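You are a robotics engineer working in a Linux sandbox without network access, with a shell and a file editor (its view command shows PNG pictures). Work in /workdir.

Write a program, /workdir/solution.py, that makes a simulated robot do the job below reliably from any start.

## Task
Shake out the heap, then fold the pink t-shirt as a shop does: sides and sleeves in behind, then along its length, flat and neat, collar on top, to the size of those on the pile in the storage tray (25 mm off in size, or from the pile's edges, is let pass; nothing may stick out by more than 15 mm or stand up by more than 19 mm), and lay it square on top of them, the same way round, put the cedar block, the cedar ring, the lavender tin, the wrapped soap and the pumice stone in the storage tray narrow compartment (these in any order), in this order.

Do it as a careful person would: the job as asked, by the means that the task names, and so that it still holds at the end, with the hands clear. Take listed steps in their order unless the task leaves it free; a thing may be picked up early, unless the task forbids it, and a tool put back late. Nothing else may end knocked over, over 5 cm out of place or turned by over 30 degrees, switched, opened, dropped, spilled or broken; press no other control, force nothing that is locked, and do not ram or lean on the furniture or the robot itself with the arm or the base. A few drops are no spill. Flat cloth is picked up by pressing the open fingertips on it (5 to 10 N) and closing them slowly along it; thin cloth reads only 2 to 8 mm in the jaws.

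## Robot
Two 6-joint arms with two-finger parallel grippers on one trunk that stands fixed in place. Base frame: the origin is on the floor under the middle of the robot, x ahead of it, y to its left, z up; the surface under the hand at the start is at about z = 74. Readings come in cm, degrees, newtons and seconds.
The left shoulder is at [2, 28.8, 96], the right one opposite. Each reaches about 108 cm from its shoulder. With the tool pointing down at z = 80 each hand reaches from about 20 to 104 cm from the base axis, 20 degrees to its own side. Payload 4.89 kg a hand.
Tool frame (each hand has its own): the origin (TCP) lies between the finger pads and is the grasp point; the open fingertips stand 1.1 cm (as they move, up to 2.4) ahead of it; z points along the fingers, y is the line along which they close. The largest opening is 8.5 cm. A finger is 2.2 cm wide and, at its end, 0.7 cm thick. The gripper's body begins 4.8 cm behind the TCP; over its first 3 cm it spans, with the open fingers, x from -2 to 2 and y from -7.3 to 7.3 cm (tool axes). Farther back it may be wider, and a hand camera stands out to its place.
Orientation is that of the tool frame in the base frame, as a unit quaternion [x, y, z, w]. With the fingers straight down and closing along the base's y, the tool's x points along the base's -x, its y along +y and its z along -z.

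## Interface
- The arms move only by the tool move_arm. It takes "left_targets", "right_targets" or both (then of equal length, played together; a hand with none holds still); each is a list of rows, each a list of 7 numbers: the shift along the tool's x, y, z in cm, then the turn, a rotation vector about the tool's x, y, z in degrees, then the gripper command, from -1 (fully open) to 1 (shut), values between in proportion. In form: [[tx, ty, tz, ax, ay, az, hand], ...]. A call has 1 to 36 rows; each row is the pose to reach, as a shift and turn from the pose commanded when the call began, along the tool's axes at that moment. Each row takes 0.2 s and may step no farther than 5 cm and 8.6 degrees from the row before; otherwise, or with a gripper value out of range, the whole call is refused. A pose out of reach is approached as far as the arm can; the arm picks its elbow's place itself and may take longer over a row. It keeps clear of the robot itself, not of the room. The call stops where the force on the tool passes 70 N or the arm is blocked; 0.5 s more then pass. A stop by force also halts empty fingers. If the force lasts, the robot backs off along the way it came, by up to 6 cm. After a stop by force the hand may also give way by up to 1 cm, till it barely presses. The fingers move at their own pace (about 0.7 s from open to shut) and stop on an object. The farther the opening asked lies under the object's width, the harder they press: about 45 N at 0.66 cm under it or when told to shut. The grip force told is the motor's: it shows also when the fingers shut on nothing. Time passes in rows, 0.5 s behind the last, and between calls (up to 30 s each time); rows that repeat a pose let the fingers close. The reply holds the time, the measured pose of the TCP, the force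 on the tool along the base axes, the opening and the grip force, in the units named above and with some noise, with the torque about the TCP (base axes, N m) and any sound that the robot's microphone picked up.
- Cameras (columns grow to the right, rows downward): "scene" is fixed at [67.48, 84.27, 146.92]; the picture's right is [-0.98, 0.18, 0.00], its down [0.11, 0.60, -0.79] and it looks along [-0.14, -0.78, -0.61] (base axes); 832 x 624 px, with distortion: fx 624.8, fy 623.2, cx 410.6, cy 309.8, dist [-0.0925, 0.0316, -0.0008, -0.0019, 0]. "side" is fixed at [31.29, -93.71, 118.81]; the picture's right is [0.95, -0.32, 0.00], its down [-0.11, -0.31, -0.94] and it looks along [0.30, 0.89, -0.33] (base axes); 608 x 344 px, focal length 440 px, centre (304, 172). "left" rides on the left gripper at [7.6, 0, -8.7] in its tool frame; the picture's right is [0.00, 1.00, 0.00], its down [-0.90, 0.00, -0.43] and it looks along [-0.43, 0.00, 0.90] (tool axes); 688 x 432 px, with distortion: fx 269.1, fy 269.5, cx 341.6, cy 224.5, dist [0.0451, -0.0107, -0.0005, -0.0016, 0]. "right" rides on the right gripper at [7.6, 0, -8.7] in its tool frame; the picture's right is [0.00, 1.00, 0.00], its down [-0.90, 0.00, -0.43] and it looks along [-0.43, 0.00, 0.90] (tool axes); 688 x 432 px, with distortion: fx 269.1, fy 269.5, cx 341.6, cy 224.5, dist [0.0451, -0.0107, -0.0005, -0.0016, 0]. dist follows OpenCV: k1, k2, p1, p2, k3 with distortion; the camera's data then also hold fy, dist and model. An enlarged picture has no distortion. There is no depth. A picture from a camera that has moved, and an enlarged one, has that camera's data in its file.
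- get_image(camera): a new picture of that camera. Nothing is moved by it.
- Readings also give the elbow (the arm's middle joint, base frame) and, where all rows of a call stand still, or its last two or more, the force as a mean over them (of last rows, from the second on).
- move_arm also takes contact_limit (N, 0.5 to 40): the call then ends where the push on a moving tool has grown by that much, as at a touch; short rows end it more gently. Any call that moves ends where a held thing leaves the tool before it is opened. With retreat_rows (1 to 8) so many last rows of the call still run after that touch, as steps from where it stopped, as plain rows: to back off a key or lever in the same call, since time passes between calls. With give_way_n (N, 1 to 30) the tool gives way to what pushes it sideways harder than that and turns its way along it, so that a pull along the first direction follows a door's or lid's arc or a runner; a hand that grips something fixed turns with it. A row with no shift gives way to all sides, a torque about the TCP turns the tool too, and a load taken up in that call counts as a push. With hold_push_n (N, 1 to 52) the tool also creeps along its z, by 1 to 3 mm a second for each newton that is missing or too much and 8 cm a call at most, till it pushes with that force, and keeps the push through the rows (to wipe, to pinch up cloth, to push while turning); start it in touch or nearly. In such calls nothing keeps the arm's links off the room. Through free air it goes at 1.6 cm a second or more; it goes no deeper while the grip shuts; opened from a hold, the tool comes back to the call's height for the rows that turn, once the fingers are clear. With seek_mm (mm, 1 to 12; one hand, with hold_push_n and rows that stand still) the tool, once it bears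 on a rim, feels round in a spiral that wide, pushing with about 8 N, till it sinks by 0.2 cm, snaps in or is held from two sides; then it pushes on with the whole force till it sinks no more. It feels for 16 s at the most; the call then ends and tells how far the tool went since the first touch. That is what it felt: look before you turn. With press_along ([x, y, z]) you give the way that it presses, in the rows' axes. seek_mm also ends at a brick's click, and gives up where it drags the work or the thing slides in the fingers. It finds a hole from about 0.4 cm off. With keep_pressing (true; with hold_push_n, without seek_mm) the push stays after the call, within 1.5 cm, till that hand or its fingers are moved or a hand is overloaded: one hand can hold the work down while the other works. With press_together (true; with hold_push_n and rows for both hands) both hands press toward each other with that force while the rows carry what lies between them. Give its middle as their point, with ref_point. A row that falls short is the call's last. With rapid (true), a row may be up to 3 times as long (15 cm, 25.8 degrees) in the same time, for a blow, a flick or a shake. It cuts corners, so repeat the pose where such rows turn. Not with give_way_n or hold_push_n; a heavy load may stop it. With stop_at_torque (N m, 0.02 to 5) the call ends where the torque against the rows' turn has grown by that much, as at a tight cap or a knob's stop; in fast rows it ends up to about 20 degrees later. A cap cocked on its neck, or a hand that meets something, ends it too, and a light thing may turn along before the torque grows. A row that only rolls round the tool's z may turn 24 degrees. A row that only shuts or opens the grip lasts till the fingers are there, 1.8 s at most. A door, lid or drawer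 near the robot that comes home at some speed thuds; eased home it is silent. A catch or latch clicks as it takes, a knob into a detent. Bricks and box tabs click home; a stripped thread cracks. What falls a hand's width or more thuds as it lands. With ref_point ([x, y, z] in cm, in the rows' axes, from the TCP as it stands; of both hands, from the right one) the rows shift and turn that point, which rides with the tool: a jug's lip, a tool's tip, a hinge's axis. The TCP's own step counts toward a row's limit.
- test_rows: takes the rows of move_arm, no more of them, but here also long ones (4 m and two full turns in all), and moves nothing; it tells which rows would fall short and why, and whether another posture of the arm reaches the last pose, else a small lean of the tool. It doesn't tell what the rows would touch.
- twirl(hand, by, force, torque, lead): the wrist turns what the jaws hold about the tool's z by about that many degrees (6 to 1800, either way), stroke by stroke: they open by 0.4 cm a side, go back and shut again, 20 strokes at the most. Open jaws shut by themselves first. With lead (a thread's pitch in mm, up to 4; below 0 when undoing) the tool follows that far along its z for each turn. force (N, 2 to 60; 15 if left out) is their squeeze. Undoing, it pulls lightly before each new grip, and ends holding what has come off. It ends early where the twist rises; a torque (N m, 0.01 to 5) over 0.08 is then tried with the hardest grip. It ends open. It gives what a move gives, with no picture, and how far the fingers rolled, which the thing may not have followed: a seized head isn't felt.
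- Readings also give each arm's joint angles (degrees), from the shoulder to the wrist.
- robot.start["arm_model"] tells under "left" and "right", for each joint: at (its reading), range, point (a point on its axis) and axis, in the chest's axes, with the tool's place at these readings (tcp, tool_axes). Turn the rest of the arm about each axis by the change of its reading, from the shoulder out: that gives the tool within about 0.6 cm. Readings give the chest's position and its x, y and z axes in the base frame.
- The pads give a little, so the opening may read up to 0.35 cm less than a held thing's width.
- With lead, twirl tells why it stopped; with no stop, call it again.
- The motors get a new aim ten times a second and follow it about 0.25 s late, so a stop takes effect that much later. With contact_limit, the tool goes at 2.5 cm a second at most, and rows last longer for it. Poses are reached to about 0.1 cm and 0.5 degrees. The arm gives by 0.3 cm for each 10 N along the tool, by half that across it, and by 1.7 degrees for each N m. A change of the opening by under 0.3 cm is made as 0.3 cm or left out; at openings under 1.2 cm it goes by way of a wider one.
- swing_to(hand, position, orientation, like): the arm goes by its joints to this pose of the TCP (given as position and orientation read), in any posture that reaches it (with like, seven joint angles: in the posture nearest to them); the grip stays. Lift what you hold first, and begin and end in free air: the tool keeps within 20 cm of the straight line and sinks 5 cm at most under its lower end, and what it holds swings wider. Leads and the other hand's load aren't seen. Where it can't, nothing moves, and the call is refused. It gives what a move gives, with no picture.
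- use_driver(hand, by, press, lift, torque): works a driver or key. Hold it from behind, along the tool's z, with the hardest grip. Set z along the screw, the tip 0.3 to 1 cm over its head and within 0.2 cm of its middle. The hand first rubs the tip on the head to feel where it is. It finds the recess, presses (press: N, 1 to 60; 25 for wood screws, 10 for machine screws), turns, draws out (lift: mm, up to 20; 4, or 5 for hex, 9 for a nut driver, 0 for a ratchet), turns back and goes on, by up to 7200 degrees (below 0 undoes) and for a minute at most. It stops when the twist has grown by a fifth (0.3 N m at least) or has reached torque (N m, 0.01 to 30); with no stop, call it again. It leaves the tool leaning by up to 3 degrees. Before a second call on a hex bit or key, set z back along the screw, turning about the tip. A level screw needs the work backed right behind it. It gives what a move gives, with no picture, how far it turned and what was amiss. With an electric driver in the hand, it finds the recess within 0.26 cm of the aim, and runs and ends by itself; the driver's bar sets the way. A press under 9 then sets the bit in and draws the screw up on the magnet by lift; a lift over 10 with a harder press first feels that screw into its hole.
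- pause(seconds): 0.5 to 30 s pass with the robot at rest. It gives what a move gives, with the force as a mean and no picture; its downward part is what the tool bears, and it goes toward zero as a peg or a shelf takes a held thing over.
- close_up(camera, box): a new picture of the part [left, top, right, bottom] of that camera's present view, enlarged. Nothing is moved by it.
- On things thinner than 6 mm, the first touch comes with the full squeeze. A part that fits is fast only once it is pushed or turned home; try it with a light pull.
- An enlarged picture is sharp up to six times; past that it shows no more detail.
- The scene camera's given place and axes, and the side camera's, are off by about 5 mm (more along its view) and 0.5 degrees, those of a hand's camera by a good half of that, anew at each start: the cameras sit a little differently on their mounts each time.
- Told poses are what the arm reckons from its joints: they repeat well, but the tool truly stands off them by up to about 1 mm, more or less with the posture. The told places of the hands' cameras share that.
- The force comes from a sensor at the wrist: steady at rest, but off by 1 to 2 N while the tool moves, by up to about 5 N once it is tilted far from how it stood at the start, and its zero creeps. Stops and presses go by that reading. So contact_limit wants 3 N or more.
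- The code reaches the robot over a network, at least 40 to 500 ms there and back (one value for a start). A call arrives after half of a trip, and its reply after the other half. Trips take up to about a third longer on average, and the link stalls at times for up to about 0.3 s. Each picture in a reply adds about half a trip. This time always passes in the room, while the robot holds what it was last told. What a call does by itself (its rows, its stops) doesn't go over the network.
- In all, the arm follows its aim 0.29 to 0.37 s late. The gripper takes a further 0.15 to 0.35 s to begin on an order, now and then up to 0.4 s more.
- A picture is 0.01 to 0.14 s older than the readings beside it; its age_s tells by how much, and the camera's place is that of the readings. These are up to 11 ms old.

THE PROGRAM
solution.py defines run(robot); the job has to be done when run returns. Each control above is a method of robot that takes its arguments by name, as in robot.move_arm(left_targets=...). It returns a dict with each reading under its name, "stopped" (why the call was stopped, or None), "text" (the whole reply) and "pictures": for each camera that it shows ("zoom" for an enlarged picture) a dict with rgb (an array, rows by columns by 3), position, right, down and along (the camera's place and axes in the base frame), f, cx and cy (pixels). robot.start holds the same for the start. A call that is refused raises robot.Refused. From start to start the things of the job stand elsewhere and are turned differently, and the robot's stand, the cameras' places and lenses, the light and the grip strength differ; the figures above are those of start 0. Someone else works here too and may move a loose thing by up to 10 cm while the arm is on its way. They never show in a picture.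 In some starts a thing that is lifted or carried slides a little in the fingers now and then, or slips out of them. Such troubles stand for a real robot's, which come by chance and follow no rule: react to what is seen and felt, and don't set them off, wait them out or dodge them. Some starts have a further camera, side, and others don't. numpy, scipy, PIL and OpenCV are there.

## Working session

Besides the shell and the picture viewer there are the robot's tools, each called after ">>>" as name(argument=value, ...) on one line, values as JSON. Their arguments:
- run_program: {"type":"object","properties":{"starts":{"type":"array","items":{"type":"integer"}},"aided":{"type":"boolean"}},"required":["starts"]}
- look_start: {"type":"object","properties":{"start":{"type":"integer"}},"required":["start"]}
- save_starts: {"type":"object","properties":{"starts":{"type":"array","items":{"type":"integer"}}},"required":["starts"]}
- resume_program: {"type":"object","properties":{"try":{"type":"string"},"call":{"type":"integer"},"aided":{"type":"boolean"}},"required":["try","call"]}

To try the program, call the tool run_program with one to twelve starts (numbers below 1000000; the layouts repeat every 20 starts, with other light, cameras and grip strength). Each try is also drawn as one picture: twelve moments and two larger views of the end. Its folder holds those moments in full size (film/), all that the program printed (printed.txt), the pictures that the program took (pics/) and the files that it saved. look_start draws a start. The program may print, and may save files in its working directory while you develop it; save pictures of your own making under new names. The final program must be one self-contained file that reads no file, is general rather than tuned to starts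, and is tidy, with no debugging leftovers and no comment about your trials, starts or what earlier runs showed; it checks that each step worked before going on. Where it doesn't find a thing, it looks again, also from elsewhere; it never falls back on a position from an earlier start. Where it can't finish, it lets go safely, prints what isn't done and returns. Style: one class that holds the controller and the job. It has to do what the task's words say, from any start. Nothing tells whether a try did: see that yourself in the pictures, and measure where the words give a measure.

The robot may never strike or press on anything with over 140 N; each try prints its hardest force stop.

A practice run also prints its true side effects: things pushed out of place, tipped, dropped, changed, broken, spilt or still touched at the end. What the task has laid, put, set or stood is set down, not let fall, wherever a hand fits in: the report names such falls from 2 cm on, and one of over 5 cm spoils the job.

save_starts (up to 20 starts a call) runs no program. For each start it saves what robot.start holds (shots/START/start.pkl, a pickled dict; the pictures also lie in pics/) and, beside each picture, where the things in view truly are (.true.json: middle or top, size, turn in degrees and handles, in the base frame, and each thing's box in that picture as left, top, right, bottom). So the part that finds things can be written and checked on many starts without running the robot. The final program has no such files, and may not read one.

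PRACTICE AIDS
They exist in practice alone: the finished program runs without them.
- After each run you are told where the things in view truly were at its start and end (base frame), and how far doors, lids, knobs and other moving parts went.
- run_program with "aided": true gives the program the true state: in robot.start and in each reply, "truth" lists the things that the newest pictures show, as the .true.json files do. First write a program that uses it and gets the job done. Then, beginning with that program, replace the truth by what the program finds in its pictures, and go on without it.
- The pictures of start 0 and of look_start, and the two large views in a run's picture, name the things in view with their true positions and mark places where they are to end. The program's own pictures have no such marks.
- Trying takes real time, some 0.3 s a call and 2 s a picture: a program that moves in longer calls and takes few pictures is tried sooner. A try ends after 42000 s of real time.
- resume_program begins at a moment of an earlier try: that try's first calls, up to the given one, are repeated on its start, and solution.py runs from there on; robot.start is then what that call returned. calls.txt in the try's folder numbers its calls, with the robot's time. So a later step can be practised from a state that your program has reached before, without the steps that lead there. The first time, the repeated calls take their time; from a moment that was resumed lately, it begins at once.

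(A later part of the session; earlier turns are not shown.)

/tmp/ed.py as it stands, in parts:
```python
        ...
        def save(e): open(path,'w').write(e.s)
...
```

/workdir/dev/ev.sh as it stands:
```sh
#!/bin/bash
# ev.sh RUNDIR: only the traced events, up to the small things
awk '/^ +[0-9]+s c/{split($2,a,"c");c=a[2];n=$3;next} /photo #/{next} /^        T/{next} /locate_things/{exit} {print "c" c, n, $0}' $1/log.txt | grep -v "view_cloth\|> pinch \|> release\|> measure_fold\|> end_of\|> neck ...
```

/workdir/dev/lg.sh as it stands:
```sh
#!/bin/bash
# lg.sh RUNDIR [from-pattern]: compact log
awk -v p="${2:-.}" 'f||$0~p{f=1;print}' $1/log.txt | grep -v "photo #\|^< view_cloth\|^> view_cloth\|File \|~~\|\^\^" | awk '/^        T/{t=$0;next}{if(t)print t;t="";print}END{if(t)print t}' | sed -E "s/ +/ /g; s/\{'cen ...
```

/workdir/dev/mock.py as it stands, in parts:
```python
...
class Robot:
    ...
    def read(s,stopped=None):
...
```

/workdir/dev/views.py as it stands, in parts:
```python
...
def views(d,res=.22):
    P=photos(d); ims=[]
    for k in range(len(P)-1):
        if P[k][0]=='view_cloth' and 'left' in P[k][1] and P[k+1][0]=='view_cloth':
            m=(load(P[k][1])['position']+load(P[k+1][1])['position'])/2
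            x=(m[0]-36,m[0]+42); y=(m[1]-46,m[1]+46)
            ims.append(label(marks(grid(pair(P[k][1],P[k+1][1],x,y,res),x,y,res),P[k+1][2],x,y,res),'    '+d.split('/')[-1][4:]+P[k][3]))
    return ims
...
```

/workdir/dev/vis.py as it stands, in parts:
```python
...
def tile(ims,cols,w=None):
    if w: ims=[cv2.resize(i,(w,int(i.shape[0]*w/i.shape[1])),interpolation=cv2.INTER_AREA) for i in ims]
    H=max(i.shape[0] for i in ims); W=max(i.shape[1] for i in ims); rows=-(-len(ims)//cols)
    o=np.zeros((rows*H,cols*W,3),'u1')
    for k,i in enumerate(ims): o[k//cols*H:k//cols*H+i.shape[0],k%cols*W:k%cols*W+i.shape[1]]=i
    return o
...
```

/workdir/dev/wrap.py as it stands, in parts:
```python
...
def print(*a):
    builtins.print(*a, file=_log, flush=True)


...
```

View /workdir/dev/o.png

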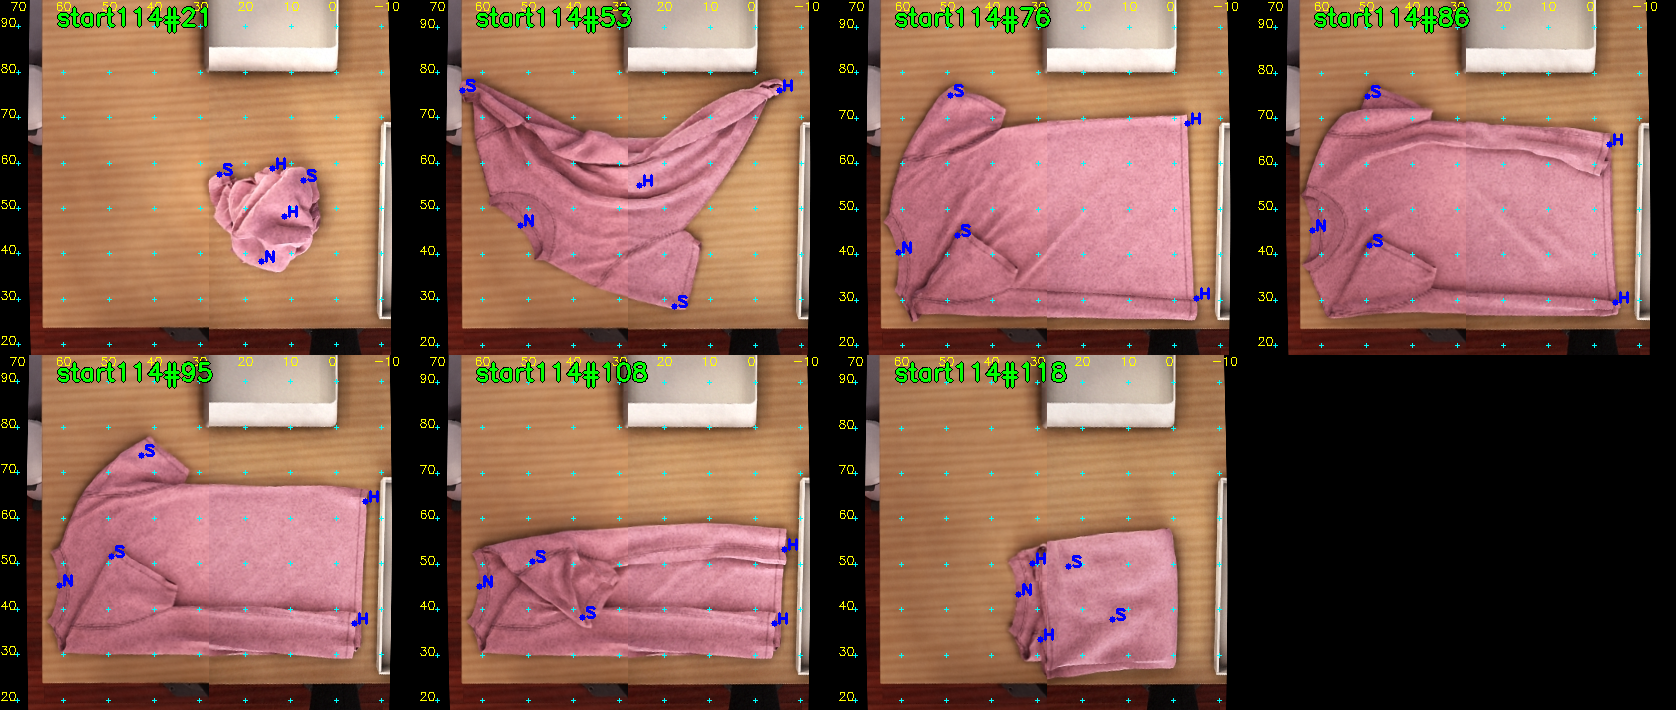

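```bash
cd /workdir; dev/lg.sh runs/018_start114 "> lay_on_pile" | grep -v "fit_part" | head -32 | cut -c1-235; for s in 103 113 117; do echo == $s;  dev/lg.sh runs/018_start$s "> lay_on_pile" | grep -v "fit_part\|^ T" | head -14 | cut -c1-200; done
```

```text
> lay_on_pile ([41.3 17.6 95.7] [38.0 30.5] <(350, 381)> <(350, 381, 2)>) 
> end_of ([41.3 17.6 95.7] <(16793, 2)> 1) 
< end_of ([39.5 32.7 95.7] 11.8) 
 10328s c313.4 #131 n10 | l [51.7 29.0 92.0 5.8 -11.8 0.1] F[-0.4 0.0 0.5] w8.48 g0 | r [28.0 26.5 91.8 6.0 0.3 -0.1] F[0.5 -0.2 -0.7] w8.52 g0 
> pinch ({left:[51.6 29.9 74.4 5.7 -11.5 -4.3] right:[28.2 27.6 74.4 5.7 0.4 -4.3]} 8.5 0.496 {left:[51.9 26.2 74.4 5.7 -10.9 -10.7] right:[28.5 23.9 74.4 5.7 1.1 -10.7]}) 
 10369s c315.6 #132 n7 | l [51.6 29.9 73.6 5.6 -11.6 -4.4] F[-1.0 0.8 2.8] w8.52 g0 | r [28.2 27.5 73.6 5.5 0.1 -4.2] F[0.2 0.1 0.2] w8.52 g0 
 T ([50.4 31.0 75.8] [33.4 29.3 75.0] [49.5 23.1 74.5] [37.8 13.4 76.0] [43.4 34.2 74.2]) top_z: 77.9, lies_open: 0.29}
 10572s c319.8 #133 n13 {hold_push_n:9} | l [51.8 26.3 74.7 5.3 -10.9 -10.3] F[-0.8 2.9 7.0] w1.72 g4 | r [28.5 23.9 74.3 5.9 1.3 -10.6] e0.7 F[0.5 2.5 7.3] w1.68 g0 
 T ([50.3 26.9 78.6] [32.5 27.6 76.5] [49.4 22.7 74.5] [37.8 13.6 76.0] [44.1 30.5 74.5]) top_z: 78.7, lies_open: 0.26}
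 10649s c321.6 #134 n1 | l [51.8 26.2 74.7 5.2 -11.0 -10.7] F[-2.8 2.2 8.5] w0.8 g37 | r [28.5 23.9 74.3 5.9 1.5 -10.6] F[-0.8 -0.4 9.2] w0.44 g25 
 T ([50.1 27.1 78.5] [32.3 27.5 76.6] [49.4 22.7 74.5] [37.7 13.6 76.0] [44.2 30.2 74.4]) top_z: 78.7, lies_open: 0.26}
 10771s c324.3 #135 n10 | r [28.2 27.5 73.2 5.6 0.3 -4.3] F[0.4 0.1 -0.1] w8.48 g0 
 T ([50.2 27.1 78.5] [32.7 28.3 75.2] [49.4 22.7 74.5] [37.7 13.6 76.0] [44.4 30.4 74.2]) top_z: 78.7, lies_open: 0.27}
 10913s c327.7 #137 n13 {hold_push_n:9} | r [28.6 23.9 74.3 5.8 1.1 -10.6] e0.7 F[0.6 2.1 5.9] w1.64 g0 
 T ([50.1 27.1 78.5] [32.3 27.7 75.9] [49.4 22.7 74.5] [37.7 13.7 76.0] [44.4 30.4 74.4]) top_z: 78.7, lies_open: 0.26}
 11000s c329.8 #139 n1 | r [28.5 23.8 74.4 5.8 1.1 -10.9] F[0.2 -0.8 9.1] w0.48 g27 
 T ([50.1 27.1 78.5] [32.2 27.6 75.6] [49.4 22.7 74.5] [37.7 13.7 76.0] [44.4 30.4 74.3]) top_z: 78.7, lies_open: 0.26}
 11108s c332.6 #141 n10 | r [28.1 27.6 73.1 5.7 0.3 -4.3] F[0.8 0.4 0.4] w8.52 g0 
 T ([50.2 27.1 78.5] [32.7 26.8 75.2] [49.4 22.7 74.5] [37.7 13.7 76.0] [44.5 30.6 74.2]) top_z: 78.7, lies_open: 0.27}
 11237s c336.0 #143 n13 {hold_push_n:9} | r [28.6 23.8 74.2 5.5 1.2 -10.4] e0.8 F[0.3 2.5 4.6] w1.64 g0 
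 T ([50.2 27.1 78.5] [32.1 26.7 75.2] [49.4 22.7 74.5] [37.6 13.8 76.0] [44.5 30.5 74.4]) top_z: 78.7, lies_open: 0.26}
 11310s c337.9 #145 n1 | r [28.6 23.8 74.3 5.6 1.1 -11.0] F[0.5 -0.9 7.8] w0.48 g26 
 T ([50.1 27.1 78.5] [32.0 26.8 75.7] [49.4 22.7 74.5] [37.6 13.9 76.0] [44.4 30.5 74.4]) top_z: 79.0, lies_open: 0.26}
 11556s c345.8 #147 n35 | l [29.3 -23.1 107.9 89.8 -15.8 -4.8] e0.6 F[-1.0 -0.2 -0.4] w0.76 g34 | r [28.8 -47.2 107.6 89.2 -10.2 11.2] e0.8 F[-0.4 1.1 -0.7] w0.36 g40 
 T ([29.8 -25.0 111.4] [27.7 -44.7 108.2] [28.8 -25.4 100.2] [28.7 -34.6 89.8] [27.8 -21.0 104.0]) top_z: 112.2, lies_open: 0.14}
 11704s c350.0 #149 n16 | l [55.0 -23.2 80.4 89.6 -25.1 -0.2] F[-2.6 0.1 0.7] w0.76 g34 | r [54.9 -47.0 80.4 89.8 -24.8 0.1] F[-0.6 0.0 0.1] w0.36 g41 
 T ([56.0 -25.4 83.6] [53.6 -43.9 81.0] [47.7 -25.8 79.7] [37.9 -33.5 80.1] [50.7 -21.2 81.5]) top_z: 85.6, lies_open: 0.24}
> release ({left:1 right:-1} 4.0) 
 11775s c352.6 #151 n6 | l [57.2 -23.2 92.0 89.4 -18.0 -5.4] F[-1.3 0.0 -0.1] w4.04 g0 | r [57.0 -47.0 92.0 89.8 -24.9 0.3] F[-0.1 0.1 -0.1] w3.96 g0 
 T ([60.1 -25.5 79.5] [54.7 -43.3 79.4] [47.5 -25.8 79.8] [37.8 -33.6 80.0] [50.3 -21.3 82.0]) top_z: 85.3, lies_open: 0.27}
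 level 78.25
> neaten (78.2) 
== 103
> lay_on_pile ([49.4 21.5 91.5] [36.6 28.8] <(346, 379)> <(346, 379, 2)>) 
> end_of ([49.4 21.5 91.5] <(16121, 2)> 1) 
< end_of ([48.9 37.7 91.5] 11.2) 
 9252s c291.4 #122 n11 | l [60.2 33.0 92.0 1.6 -12.1 0.1] F[0.4 -1.3 0.1] w8.51 g0 | r [38.0 32.3 91.6 1.6 0.0 -0.3] F[-0.2 -0.5 0.1] w8.47 g0 
> pinch ({left:[60.3 34.1 74.4 1.5 -11.9 -4.3] right:[37.8 33.5 74.4 1.5 0.1 -4.3]} 8.5 0.496 {left:[60.4 30.3 74.4 1.5 -11.7 -10.8] right:[37.9 29.7 74.4 1.5 0.3 -10.8]}) 
 9306s c293.5 #123 n7 | l [60.3 34.1 73.6 1.5 -11.9 -4.5] F[0.4 -1.1 2.0] w8.51 g1 | r [37.9 33.4 73.6 1.6 0.4 -4.2] F[-0.2 0.0 0.4] w8.47 g0 
 9530s c297.7 #124 n13 {hold_push_n:9} | l [60.3 30.3 74.9 1.4 -11.5 -10.6] F[0.3 1.6 6.8] w1.67 g4 | r [38.0 29.8 74.4 1.5 0.4 -10.9] e0.6 F[0.5 1.8 5.8] w1.67 g1 
 9679s c300.3 #125 n1 | l [60.3 30.3 74.9 1.4 -11.8 -10.6] F[1.0 -0.2 7.6] w0.8 g22 | r [38.0 29.7 74.6 1.0 0.4 -10.7] F[-0.8 -0.4 8.2] w0.84 g32 
 10179s c308.0 #126 n35 | l [34.7 -28.7 108.4 92.4 -11.9 -4.2] F[0.6 -1.6 -1.2] w0.68 g18 | r [36.1 -51.7 108.5 92.5 -0.3 -0.0] e0.5 F[0.4 1.1 -1.2] w0.76 g29 
 10440s c312.1 #128 n16 | l [60.8 -27.5 80.4 92.6 -14.4 -9.6] F[-1.6 -1.5 1.9] w0.72 g20 | r [62.1 -50.5 80.4 92.4 -25.0 -1.1] F[-0.1 1.1 0.4] w0.76 g30 
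> release ({left:1 right:-1} 4.0) 
 10560s c314.8 #130 n6 | l [62.0 -26.7 91.8 92.5 -4.0 -8.4] F[0.0 -0.4 -0.7] w4.05 g0 | r [64.1 -50.4 92.1 92.5 -25.1 -0.5] F[0.7 -0.2 0.2] w3.95 g0 
 level 78.0
> neaten (78.0) 
== 113
> lay_on_pile ([44.3 16.3 91.7] [37.1 29.0] <(350, 371)> <(350, 371, 2)>) 
> end_of ([44.3 16.3 91.7] <(16534, 2)> 1) 
< end_of ([43.7 32.7 91.7] 12.0) 
 8767s c280.8 #121 n11 | l [55.7 28.0 91.9 1.7 -11.7 -0.1] F[0.1 -0.6 -0.1] w8.51 g0 | r [31.8 27.2 91.9 1.7 -0.2 -0.2] F[0.1 0.0 0.2] w8.51 g0 
> pinch ({left:[55.8 29.1 74.4 1.7 -11.9 -4.3] right:[31.8 28.4 74.4 1.7 0.1 -4.3]} 8.5 0.496 {left:[55.9 25.3 74.4 1.7 -11.7 -10.8] right:[31.9 24.6 74.4 1.7 0.3 -10.8]}) 
 8830s c282.9 #122 n7 | l [55.7 29.0 73.6 1.8 -12.1 -4.3] F[0.0 -1.0 1.1] w8.51 g0 | r [31.8 28.4 73.6 1.7 0.3 -4.1] F[0.0 -0.6 1.4] w8.51 g0 
 9078s c286.8 #123 n13 {hold_push_n:9} | l [55.7 25.2 74.6 1.6 -11.3 -11.4] F[-0.1 -2.0 11.9] w1.68 g10 | r [32.0 24.8 74.6 1.6 0.4 -10.8] F[1.2 1.8 6.8] w1.52 g5 
 9232s c289.1 #124 n1 | l [55.7 25.2 74.7 1.4 -11.3 -11.2] F[-0.7 -3.0 16.1] w0.91 g40 | r [32.0 24.7 74.7 1.6 0.6 -10.9] F[2.2 0.6 8.3] w0.83 g40 
 9620s c296.9 #125 n35 | l [29.0 -38.6 108.3 95.0 -23.7 -13.9] e0.9 F[0.0 -0.3 -1.4] w0.8 g35 | r [31.1 -63.0 108.6 94.9 -0.5 0.1] e0.7 F[0.5 1.2 0.2] w0.77 g36 
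 9940s c302.0 #127 n16 | l [55.1 -36.0 80.3 95.3 -11.6 -14.8] F[-1.5 -2.0 2.9] w0.83 g36 | r [57.4 -60.6 80.5 95.0 -24.7 -2.3] F[-0.2 1.1 1.9] w0.77 g36 
> release ({left:1 right:-1} 4.0) 
 10164s c304.8 #129 n6 | l [56.0 -34.7 91.9 95.3 0.3 -11.8] F[0.8 -0.3 -0.1] w4.03 g0 | r [59.5 -60.4 91.9 95.1 -24.7 -0.1] F[-0.1 -1.1 1.3] w4.03 g0 
 level 78.5
> neaten (78.5) 
== 117
> lay_on_pile ([44.3 17.5 88.5] [37.8 29.0] <(346, 381)> <(346, 381, 2)>) 
> end_of ([44.3 17.5 88.5] <(16597, 2)> 1) 
< end_of ([44.5 33.4 88.5] 11.5) 
 9559s c310.1 #122 n11 | l [55.8 28.3 92.1 -1.3 -11.8 0.2] F[-0.2 -0.1 -0.4] w8.5 g0 | r [33.1 28.7 92.0 -1.8 0.0 0.1] F[0.3 0.8 0.1] w8.5 g0 
> pinch ({left:[55.9 29.2 74.4 -1.5 -12.1 -4.3] right:[33.0 29.8 74.4 -1.5 -0.1 -4.3]} 8.5 0.496 {left:[55.8 25.4 74.4 -1.5 -12.3 -10.8] right:[32.9 26.0 74.4 -1.5 -0.3 -10.8]}) 
 9601s c312.4 #123 n7 | l [55.9 29.1 73.6 -1.3 -12.0 -4.6] F[-0.6 0.0 1.2] w8.5 g0 | r [33.0 29.7 73.6 -1.1 -0.0 -4.5] F[-0.3 1.4 1.3] w8.5 g0 
 9792s c315.9 #124 n13 {hold_push_n:9} | l [55.7 25.5 74.7 -1.5 -12.4 -10.5] F[1.1 2.6 7.9] w1.79 g6 | r [32.8 26.1 74.6 -1.7 -0.6 -10.5] F[1.0 3.3 6.9] w1.56 g6 
 10039s c318.2 #125 n1 | l [55.8 25.4 74.7 -1.7 -12.5 -10.9] F[1.1 1.6 10.3] w1.09 g26 | r [32.9 26.0 74.7 -1.7 -0.3 -10.6] F[1.3 0.4 9.8] w0.97 g21 
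 10540s c326.2 #126 n35 | l [28.5 -34.8 108.3 92.3 -26.5 -8.6] e0.7 F[0.0 1.1 -1.0] w0.94 g22 | r [29.7 -58.1 108.9 92.3 -0.7 0.9] F[-1.0 1.0 -0.4] w0.86 g19 
 10750s c330.8 #128 n16 | l [55.1 -33.3 80.4 93.0 -14.0 -11.6] F[-1.5 0.5 0.9] w0.97 g23 | r [56.3 -56.5 80.4 93.2 -25.0 -1.0] F[-1.0 1.8 1.1] w0.9 g19 
> release ({left:1 right:-1} 4.0) 
 10868s c333.9 #130 n6 | l [56.3 -32.3 91.9 93.3 -4.1 -9.2] F[0.3 0.1 -0.6] w4.06 g0 | r [58.4 -56.5 92.0 92.9 -25.2 0.2] F[0.4 1.5 -0.5] w3.98 g0 
 level 77.75
> neaten (77.8) 
```

```bash
cd /workdir; for s in 103 113 117; do echo == $s; dev/ev.sh runs/018_start$s | grep -v "fit_part\|pinch_tip" | head -60 | cut -c1-130; done; python3 dev/views.py runs/018_start103:2,3,4,5 runs/018_start113:2,3,4,5 runs/018_start117:2,3,4,5
```

```text
== 103
c > survey () 
c6.4 #7 < measure_fold ([52.3 -39.4 2.5] [35.9 27.2]) 
c8.8 #9 > move_tub ([94.4 9.2 180.0]) 
c32.1 #19 28.0 106.5 59.5 [52.3 -39.4 2.5] [35.9 27.2] [52.5 -35.1 1.5]
c34.6 #21 < match_spread (None None) 
c34.6 #21 area 434.5
c34.6 #21 > grab_heap ([52.8 12.5]) 
c38.4 #26 < heap_top ([54.8 13.3] 87.5) 
c45.8 #28 > take_lowest (right) {bunched:True}
c67.5 #34 > take_lowest (left) 
c87.6 #41 > take_lowest (right) 
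c112.9 #48 > lay_diagonal () 
c120.2 #50 < stretch 75.3 
c132.0 #53 < match_spread (None None) 
c132.0 #53 area 2012.125
c132.0 #53 < free_shoulders {left:[61.8 50.5] right:[38.2 27.2]} 
c132.0 #53 > shake_by_shoulders ({left:[61.8 50.5] right:[38.2 27.2]}) 
c172.2 #70 > lay_flat () {left_yaw:0.000}
c179.3 #73 < stretch 58.9 
c192.3 #76 < match_spread ([51.8 -8.0 98.6] [51.7 -8.1 99.5]) 
c192.3 #76 area 2751.625
c192.3 #76 < neckband (0.076 0.400 0.400) 
c192.3 #76 < neckband (0.075 0.400 -0.800) 
c192.3 #76 < far_line ([65.5 -3.0] [55.5 56.0]) 
c192.3 #76 > fold_first_side ([65.5 -3.0] [55.5 56.0]) 
c192.3 #76 > pinch_line ([65.5 -3.0] [55.5 56.0]) 
c219.5 #85 > fold_second_side ([49.0 23.2 90.0] <(346, 379)> <(346, 379, 2)>) 
c240.2 #92 > uncurl_cuff ([42.1 42.7] [49.7 31.0]) 
c250.8 #98 < measure_fold ([48.5 25.2 90.8] [68.8 27.5]) 
c250.8 #98 widths [27.5 27.5 27.8 27.8 27.8 27.8 27.8 27.8 27.5 27.3 27.5 27. 27.3 27.3
c250.8 #98 27.8]
c250.8 #98 > fold_hem ([48.5 25.2 90.8] [68.8 27.5] <(346, 379)> <(346, 379, 2)>) 
c250.8 #98 < end_of ([49.0 -8.8 92.7] 10.7) 
c250.8 #98 < end_of ([48.2 57.6 90.8] 10.8) 
c278.7 #108 < measure_fold ([49.4 21.5 91.5] [36.6 28.8]) 
c278.7 #108 widths [29.3 28.8 28.8 28.8 28.8 28.5 28.8]
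c281.1 #111 < measure_fold ([52.3 -39.4 2.5] [35.8 27.3]) 
c286.8 #116 > lay_on_pile ([49.4 21.5 91.5] [36.6 28.8] <(346, 379)> <(346, 379, 2)>) 
c286.8 #116 < end_of ([48.9 37.7 91.5] 11.2) 
c314.8 #130 level 78.0
c314.8 #130 > neaten (78.0) 
c321.6 #134 < judge_pile ({left:2.8 right:1.3} 1.8 1.8) 
c321.6 #134 > draw_shoulders ({left:2.8 right:1.3}) 
c339.1 #146 < judge_pile ({left:2.8 right:0.514} 1.6 2.0) 
c339.1 #146 > draw_shoulders ({left:2.8 right:0.514}) 
c356.7 #158 < judge_pile ({left:1.3 right:0.764} 1.6 1.8) 
c356.7 #158 < neaten True 
c356.7 #158 PAT
c375.6 #171 < judge_pile ({left:1.3 right:0.514} 1.6 1.2) 
c375.6 #171 good True
== 113
c > survey () 
c7.1 #7 < measure_fold ([47.0 -49.1 5.0] [36.2 27.8]) 
c9.7 #9 > move_tub ([90.9 -0.4 180.0]) 
c31.2 #18 23.5 103.0 49.0 [47.0 -49.1 5.0] [36.2 27.8] [47.0 -44.8 4.5]
c34.0 #20 < match_spread (None None) 
c34.0 #20 area 448.75
c34.0 #20 > grab_heap ([47.6 2.5]) 
c39.8 #25 < heap_top ([50.1 3.3] 88.0) 
c47.3 #27 > take_lowest (right) {bunched:True}
c69.1 #33 > take_lowest (left) 
c87.3 #40 > take_lowest (right) 
c106.5 #47 > lay_diagonal () 
c113.6 #49 < stretch 74.6 
c125.0 #52 < match_spread (None None) 
c125.0 #52 area 1998.1875
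c125.0 #52 < free_shoulders {left:[57.8 40.5] right:[34.5 17.3]} 
c125.0 #52 > shake_by_shoulders ({left:[57.8 40.5] right:[34.5 17.3]}) 
c163.4 #69 > lay_flat () {left_yaw:0.000}
c170.8 #72 < stretch 59.6 
c183.8 #75 < match_spread ([47.7 -15.7 98.1] [46.7 -15.6 98.1]) 
c183.8 #75 area 2845.4375
c183.8 #75 < neckband (0.038 -0.000 1.2) 
c183.8 #75 < neckband (0.035 -0.000 0.400) 
c183.8 #75 < far_line ([61.8 -11.2] [52.5 46.8]) 
c183.8 #75 > fold_first_side ([61.8 -11.2] [52.5 46.8]) 
c183.8 #75 > pinch_line ([61.8 -11.2] [52.5 46.8]) 
c207.4 #84 > fold_second_side ([44.5 13.6 90.0] <(350, 371)> <(350, 371, 2)>) 
c227.7 #91 > uncurl_cuff ([37.5 34.8] [44.7 22.9]) 
c237.7 #97 < measure_fold ([44.3 17.3 90.6] [68.3 28.2]) 
c237.7 #97 widths [28. 28.3 28.3 28.5 28.5 28.3 28.3 28.3 28.3 28.3 28.3 28.3 28. 27.5
c237.7 #97 28. ]
c237.7 #97 > fold_hem ([44.3 17.3 90.6] [68.3 28.2] <(350, 371)> <(350, 371, 2)>) 
c237.7 #97 < end_of ([44.7 -16.7 91.3] 10.9) 
c237.7 #97 < end_of ([44.3 49.9 90.6] 10.9) 
c265.7 #107 < measure_fold ([44.3 16.3 91.7] [37.1 29.0]) 
c265.7 #107 widths [30.3 29.8 29. 28.8 28.5 28.8 30. ]
c268.3 #110 < measure_fold ([47.0 -49.1 4.9] [36.2 27.8]) 
c274.9 #115 > lay_on_pile ([44.3 16.3 91.7] [37.1 29.0] <(350, 371)> <(350, 371, 2)>) 
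c274.9 #115 < end_of ([43.7 32.7 91.7] 12.0) 
c304.8 #129 level 78.5
c304.8 #129 > neaten (78.5) 
c311.7 #133 < judge_pile ({left:3.9 right:3.7} 2.0 2.0) 
c311.7 #133 > draw_shoulders ({left:3.9 right:3.7}) 
c329.1 #145 < judge_pile ({left:0.449 right:2.9} 2.0 1.8) 
c329.1 #145 > draw_shoulders ({left:0.449 right:2.9}) 
c347.2 #157 < judge_pile ({left:0.949 right:1.7} 2.0 1.5) 
c347.2 #157 < neaten True 
c347.2 #157 PAT
c366.4 #170 < judge_pile ({left:0.699 right:2.2} 2.0 1.0) 
c366.4 #170 good True
== 117
c > survey () 
c8.0 #7 < measure_fold ([46.8 -45.6 2.8] [35.9 27.3]) 
c10.9 #9 > move_tub ([90.4 3.5 180.0]) 
c36.3 #19 24.0 102.5 54.0 [46.8 -45.6 2.8] [35.9 27.3] [47.0 -41.2 1.8]
c39.5 #21 < match_spread (None None) 
c39.5 #21 area 423.5
c39.5 #21 > grab_heap ([48.0 6.7]) 
c44.6 #26 < heap_top ([50.0 7.7] 87.5) 
c49.5 #28 > take_lowest (right) {bunched:True}
c69.0 #34 > take_lowest (left) 
c92.6 #41 > take_lowest (right) 
c116.8 #48 > lay_diagonal () 
c124.4 #50 < stretch 75.2 
c136.8 #53 < match_spread (None None) 
c136.8 #53 area 2058.75
c136.8 #53 < free_shoulders {left:[59.5 46.9] right:[34.2 26.4]} 
c136.8 #53 > shake_by_shoulders ({left:[59.5 46.9] right:[34.2 26.4]}) 
c179.3 #70 > lay_flat () {left_yaw:0.000}
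c186.9 #73 < stretch 58.3 
c200.2 #76 < match_spread ([48.3 -12.5 98.9] [50.3 -12.3 102.1]) 
c200.2 #76 area 2690.3125
c200.2 #76 < neckband (0.046 -0.000 1.6) 
c200.2 #76 < neckband (0.047 -0.000 -0.000) 
c200.2 #76 < far_line ([62.0 -7.3] [51.2 51.7]) 
c200.2 #76 > fold_first_side ([62.0 -7.3] [51.2 51.7]) 
c200.2 #76 > pinch_line ([62.0 -7.3] [51.2 51.7]) 
c229.3 #85 > fold_second_side ([45.0 17.5 90.0] <(346, 381)> <(346, 381, 2)>) 
c250.8 #92 > uncurl_cuff ([37.8 35.8] [45.4 24.1]) 
c262.7 #98 < measure_fold ([45.1 19.3 90.5] [68.5 27.8]) 
c262.7 #98 widths [27.8 27.8 27.8 27.8 27.8 27.8 28. 28. 27.8 27.8 27.5 27.8 27.3 27.5
c262.7 #98 28.3]
c262.7 #98 > fold_hem ([45.1 19.3 90.5] [68.5 27.8] <(346, 381)> <(346, 381, 2)>) 
c262.7 #98 < end_of ([45.5 -14.7 89.3] 10.7) 
c262.7 #98 < end_of ([45.1 51.2 90.5] 11.2) 
c293.8 #108 < measure_fold ([44.3 17.5 88.5] [37.8 29.0]) 
c293.8 #108 widths [29. 29. 29. 29. 28.5 28.8 29. ]
c296.7 #111 < measure_fold ([46.9 -45.5 2.6] [36.0 27.5]) 
c304.3 #116 > lay_on_pile ([44.3 17.5 88.5] [37.8 29.0] <(346, 381)> <(346, 381, 2)>) 
c304.3 #116 < end_of ([44.5 33.4 88.5] 11.5) 
c333.9 #130 level 77.75
c333.9 #130 > neaten (77.8) 
c341.5 #134 < judge_pile ({left:4.1 right:3.6} 1.9 2.2) 
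c341.5 #134 > draw_shoulders ({left:4.1 right:3.6}) 
c362.0 #146 < judge_pile ({left:0.364 right:1.4} 1.9 2.0) 
c362.0 #146 < neaten True 
c362.0 #146 PAT
c382.6 #159 < judge_pile ({left:0.614 right:1.4} 1.9 1.2) 
c382.6 #159 good True
```

View /workdir/dev/o.png

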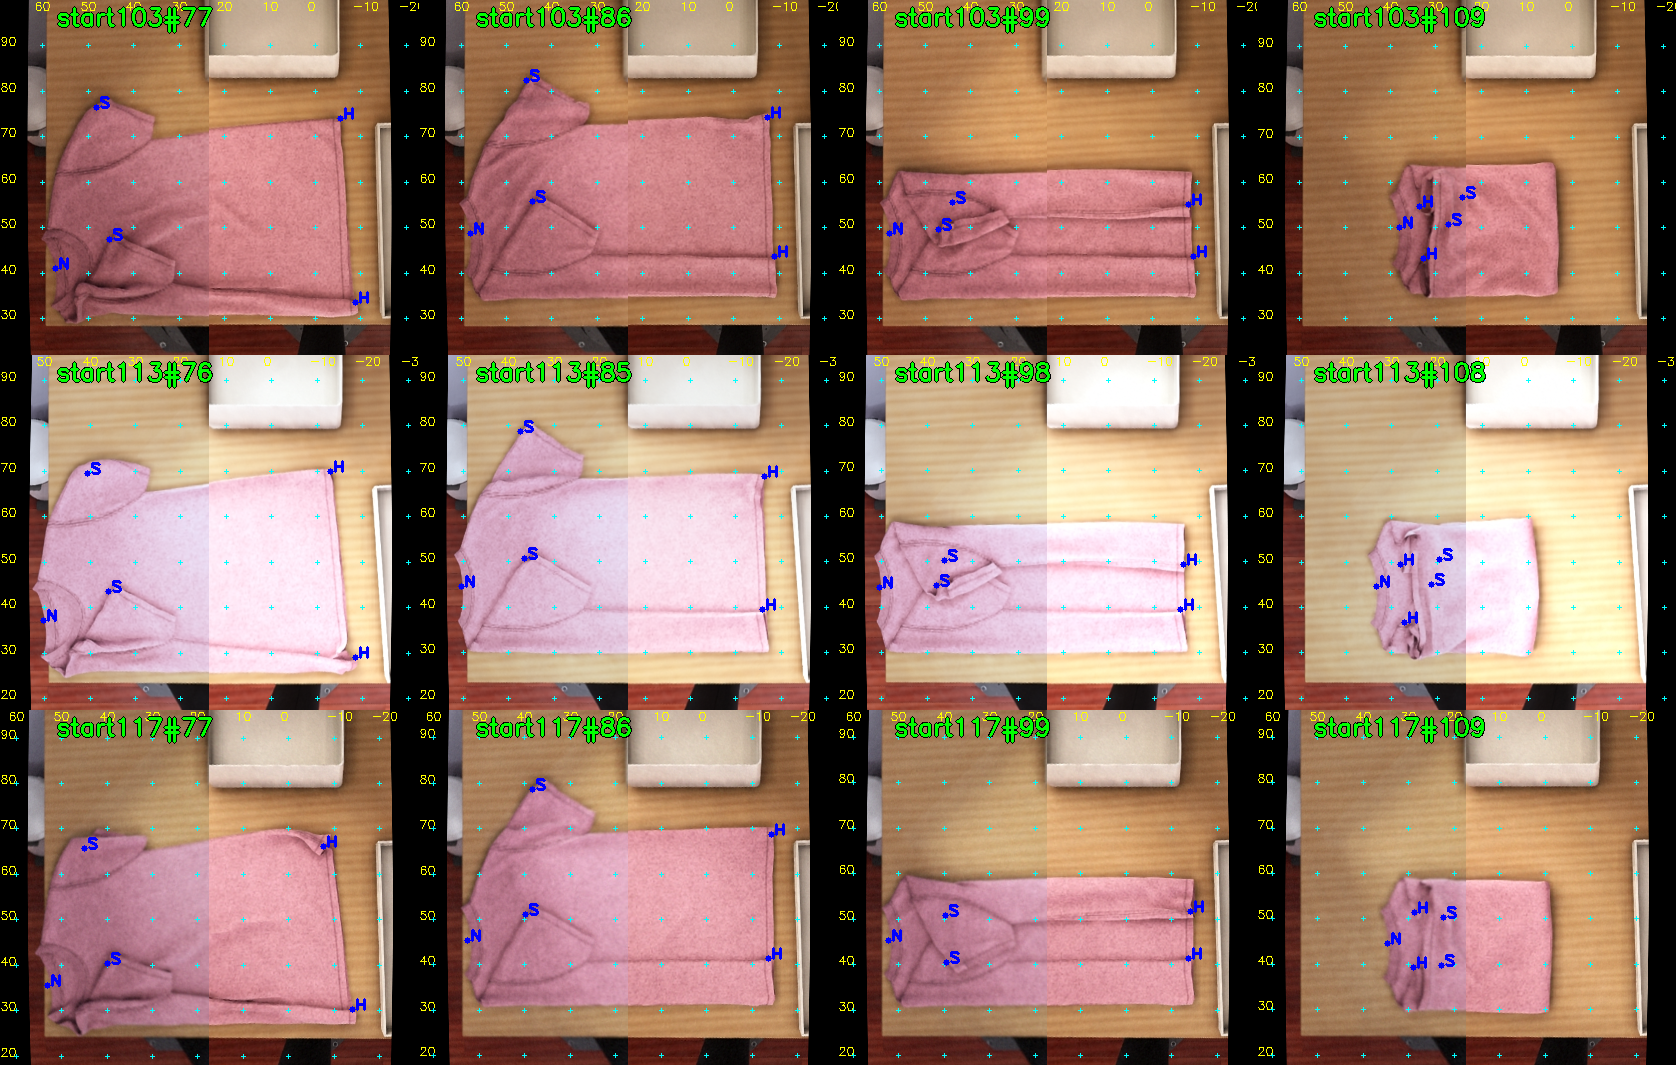

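```bash
cd /workdir; python3 dev/views.py runs/018_start101 runs/018_start109; dev/lg.sh runs/018_start109 "> pinch_line" | grep -v "fit_part" | head -16 | cut -c1-215; head -c 600 runs/018_start109/calls.txt
```

```text
> pinch_line ([72.0 -5.1] [65.8 51.4]) 
> pinch ({left:[65.8 51.4 74.0 -83.7 0.0 0.0] right:[72.0 -5.1 74.0 96.3 0.0 0.0]} 6.0 0.280) 
 9538s c286.6 #113 n10 | l [65.8 51.6 74.0 -83.8 -0.0 0.3] F[0.6 -0.2 1.0] w6.08 g0 | r [71.8 -5.2 73.9 95.8 -0.2 -0.0] F[0.4 0.7 0.6] w6.08 g0 
 T ([73.7 -7.4 74.2] [33.9 -9.0 76.0] [47.9 42.8 75.0] [70.9 45.9 74.1] [45.5 56.4 74.2]) top_z: 77.7, lies_open: 0.76}
 9640s c289.9 #114 n13 {hold_push_n:9} | l [65.7 51.4 74.1 -83.7 -0.2 -0.0] e0.5 F[-0.8 0.0 7.9] w1.41 g1 | r [72.0 -5.0 74.1 96.5 -0.4 0.1] e0.5 F[-2.7 0.2 8.4] w1.44 g2 
 T ([73.4 -6.9 74.4] [35.2 -9.3 75.8] [48.9 42.7 75.1] [70.7 45.8 74.1] [47.7 56.5 74.2]) top_z: 77.4, lies_open: 0.76}
 9889s c295.6 #115 n1 | l [65.7 51.4 74.1 -83.7 -0.3 -0.0] F[-1.5 0.1 7.9] w0.61 g5 | r [71.9 -5.0 74.1 96.5 -0.3 0.1] F[-1.7 0.3 8.1] w0.76 g5 
 T ([72.5 -7.4 74.9] [35.5 -9.3 75.8] [49.2 42.7 75.1] [70.7 45.8 74.1] [48.0 56.5 74.2]) top_z: 77.4, lies_open: 0.75}
> lay_flat () 
 10080s c299.2 #116 n15 | l [81.1 48.8 141.8 -89.7 36.3 9.9] e0.5 F[-1.2 1.9 0.6] w0.53 g3 | r [81.3 -1.2 141.7 90.2 49.7 17.2] F[0.0 1.1 -0.6] w0.34 g22 
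 T ([81.0 -3.7 141.7] [84.1 -4.7 98.6] [79.4 48.4 88.4] [83.7 48.9 129.5] [80.2 56.4 125.1]) top_z: 143.9, lies_open: 0.16}
> stretch (15) 
 10222s c302.8 #117 n15 {contact_limit:3.5} stopped in row 15 (left hand): the force on the tool changed by as muc | l [81.1 54.9 141.8 -90.0 36.6 9.7] e1.4 F[-1.3 2.2 0.7] w0.0 g14 | r [81.3 -7.4 141.6 90.2 49.6 17
 T ([81.0 -9.9 141.7] [81.2 -28.3 104.8] [78.0 2.6 74.1] [88.6 -4.6 93.0] [75.7 3.3 75.8]) top_z: 143.3, lies_open: 0.09}
folding the shirt: what the hand held has slipped out of its fingers
> let_go () 
1 2.3 s move_arm
2 2.4 s get_image
3 2.6 s get_image
4 4.2 s move_arm
5 4.2 s get_image
6 4.4 s get_image
7 6.4 s move_arm
8 6.5 s get_image
9 8.9 s move_arm
10 9.0 s get_image
11 10.2 s move_arm
12 10.3 s get_image
13 12.4 s move_arm
14 15.5 s move_arm
15 17.4 s move_arm
16 22.1 s move_arm
17 26.5 s move_arm
18 29.4 s move_arm
19 31.5 s move_arm
20 31.6 s get_image
21 34.7 s move_arm
22 34.8 s get_image
23 35.0 s get_image
24 37.1 s move_arm
25 37.2 s get_image
26 39.4 s move_arm
27 39.5 s get_image
28 46.6 s move_arm
29 50.8 s move_arm
30 55.8 s move_arm
31 55.9 s get_image
32 58.5 s move_ar
```

View /workdir/dev/o.png

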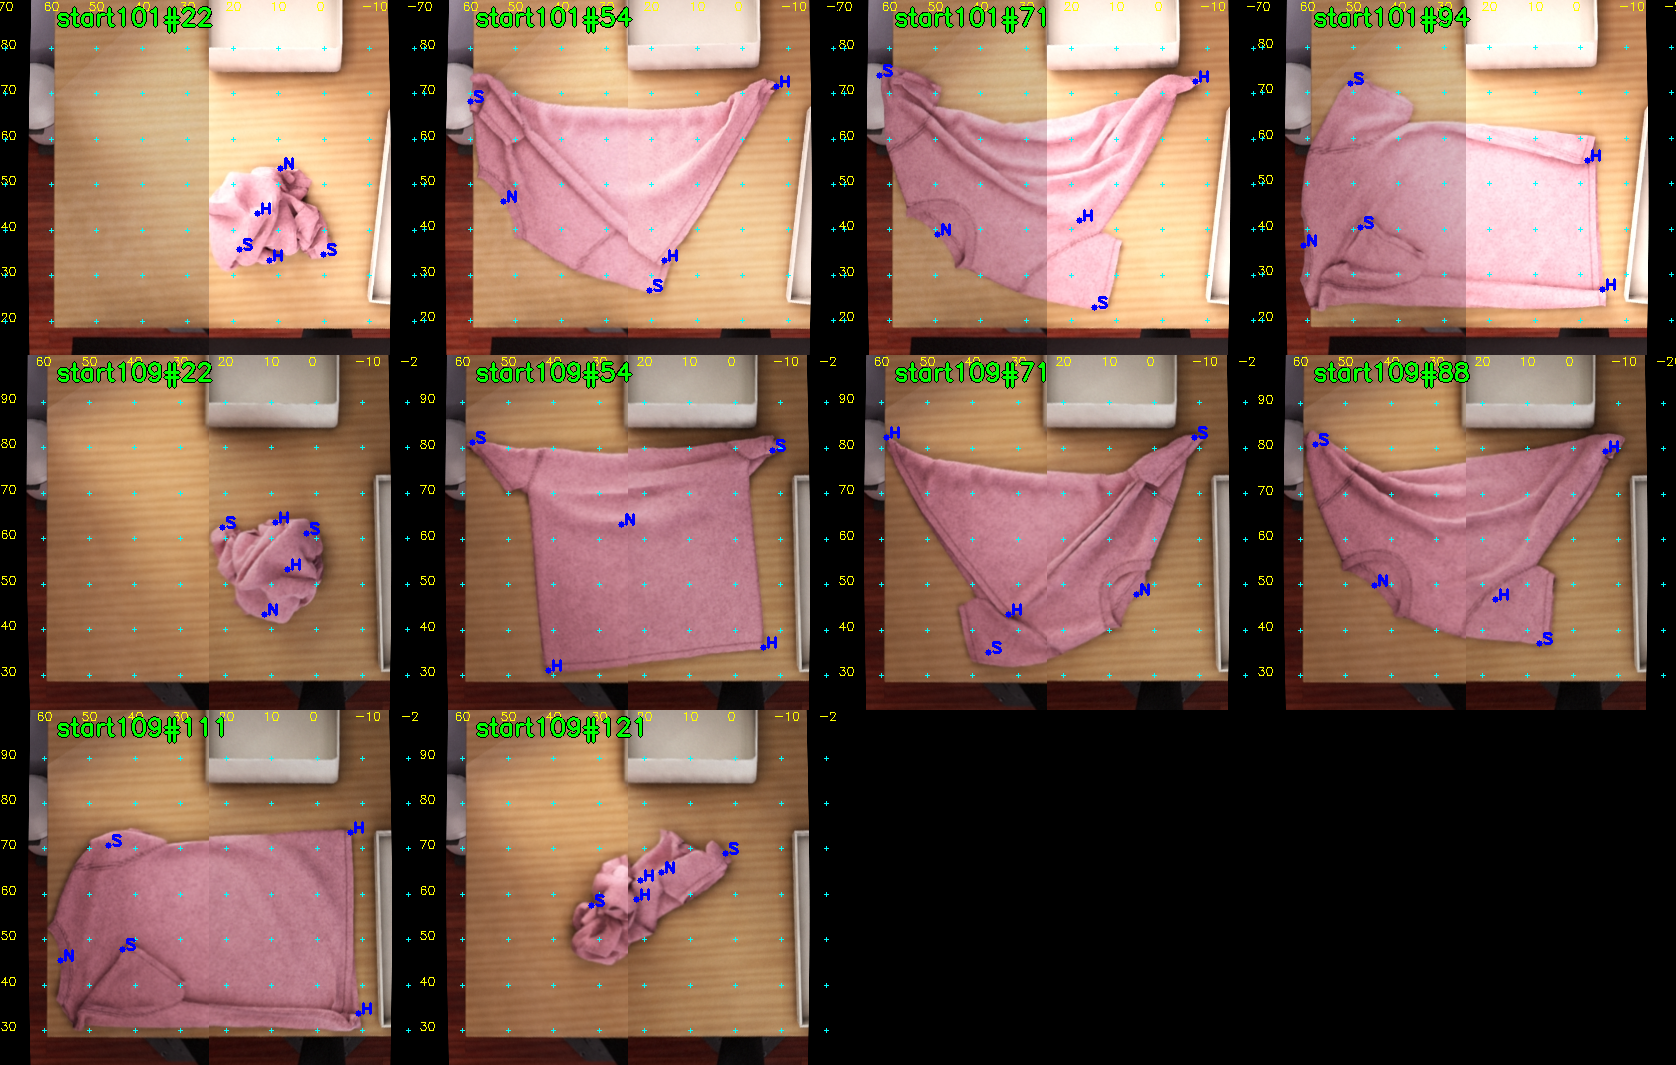

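```bash
cd /workdir; cat > dev/z4.py <<'E'
"""views after each lay_flat / first fold"""
import sys,glob,re; sys.path.insert(0,'/workdir/dev')
from views import *
kind=sys.argv[1]; ims=[]
for d in sorted(glob.glob('runs/01[2-9]_*')+glob.glob('runs/02*')):
    try: L=open(d+'/log.txt').read().split('\n')
    except: continue
    last=None; tags=[]; prev=None
    for l in L:
        if l.startswith('> lay_flat'): last='first' if 'left_yaw' in l else 'turn'; prev=last
        elif l.startswith('> fold_first'): last='fold_'+str(prev)
        elif l.startswith(('> lay_diag','> fold_second','> let_go','> fold_hem')): last='diag' if 'diag' in l else None
        elif l.startswith('> view_cloth'): tags.append(last); last=None
    if not any(t==kind for t in tags): continue
    v=views(d,.3)
    for t,im in zip(tags,v):
        if t==kind: ims.append(im)
print(len(ims)); save('/workdir/dev/o.png',tile(ims,6))
E
python3 dev/z4.py turn; cp dev/o.png dev/o1.png; python3 dev/z4.py first; cp dev/o.png dev/o2.png; python3 dev/z4.py fold_turn; cp dev/o.png dev/o3.png
```

```text
15
19
6
```

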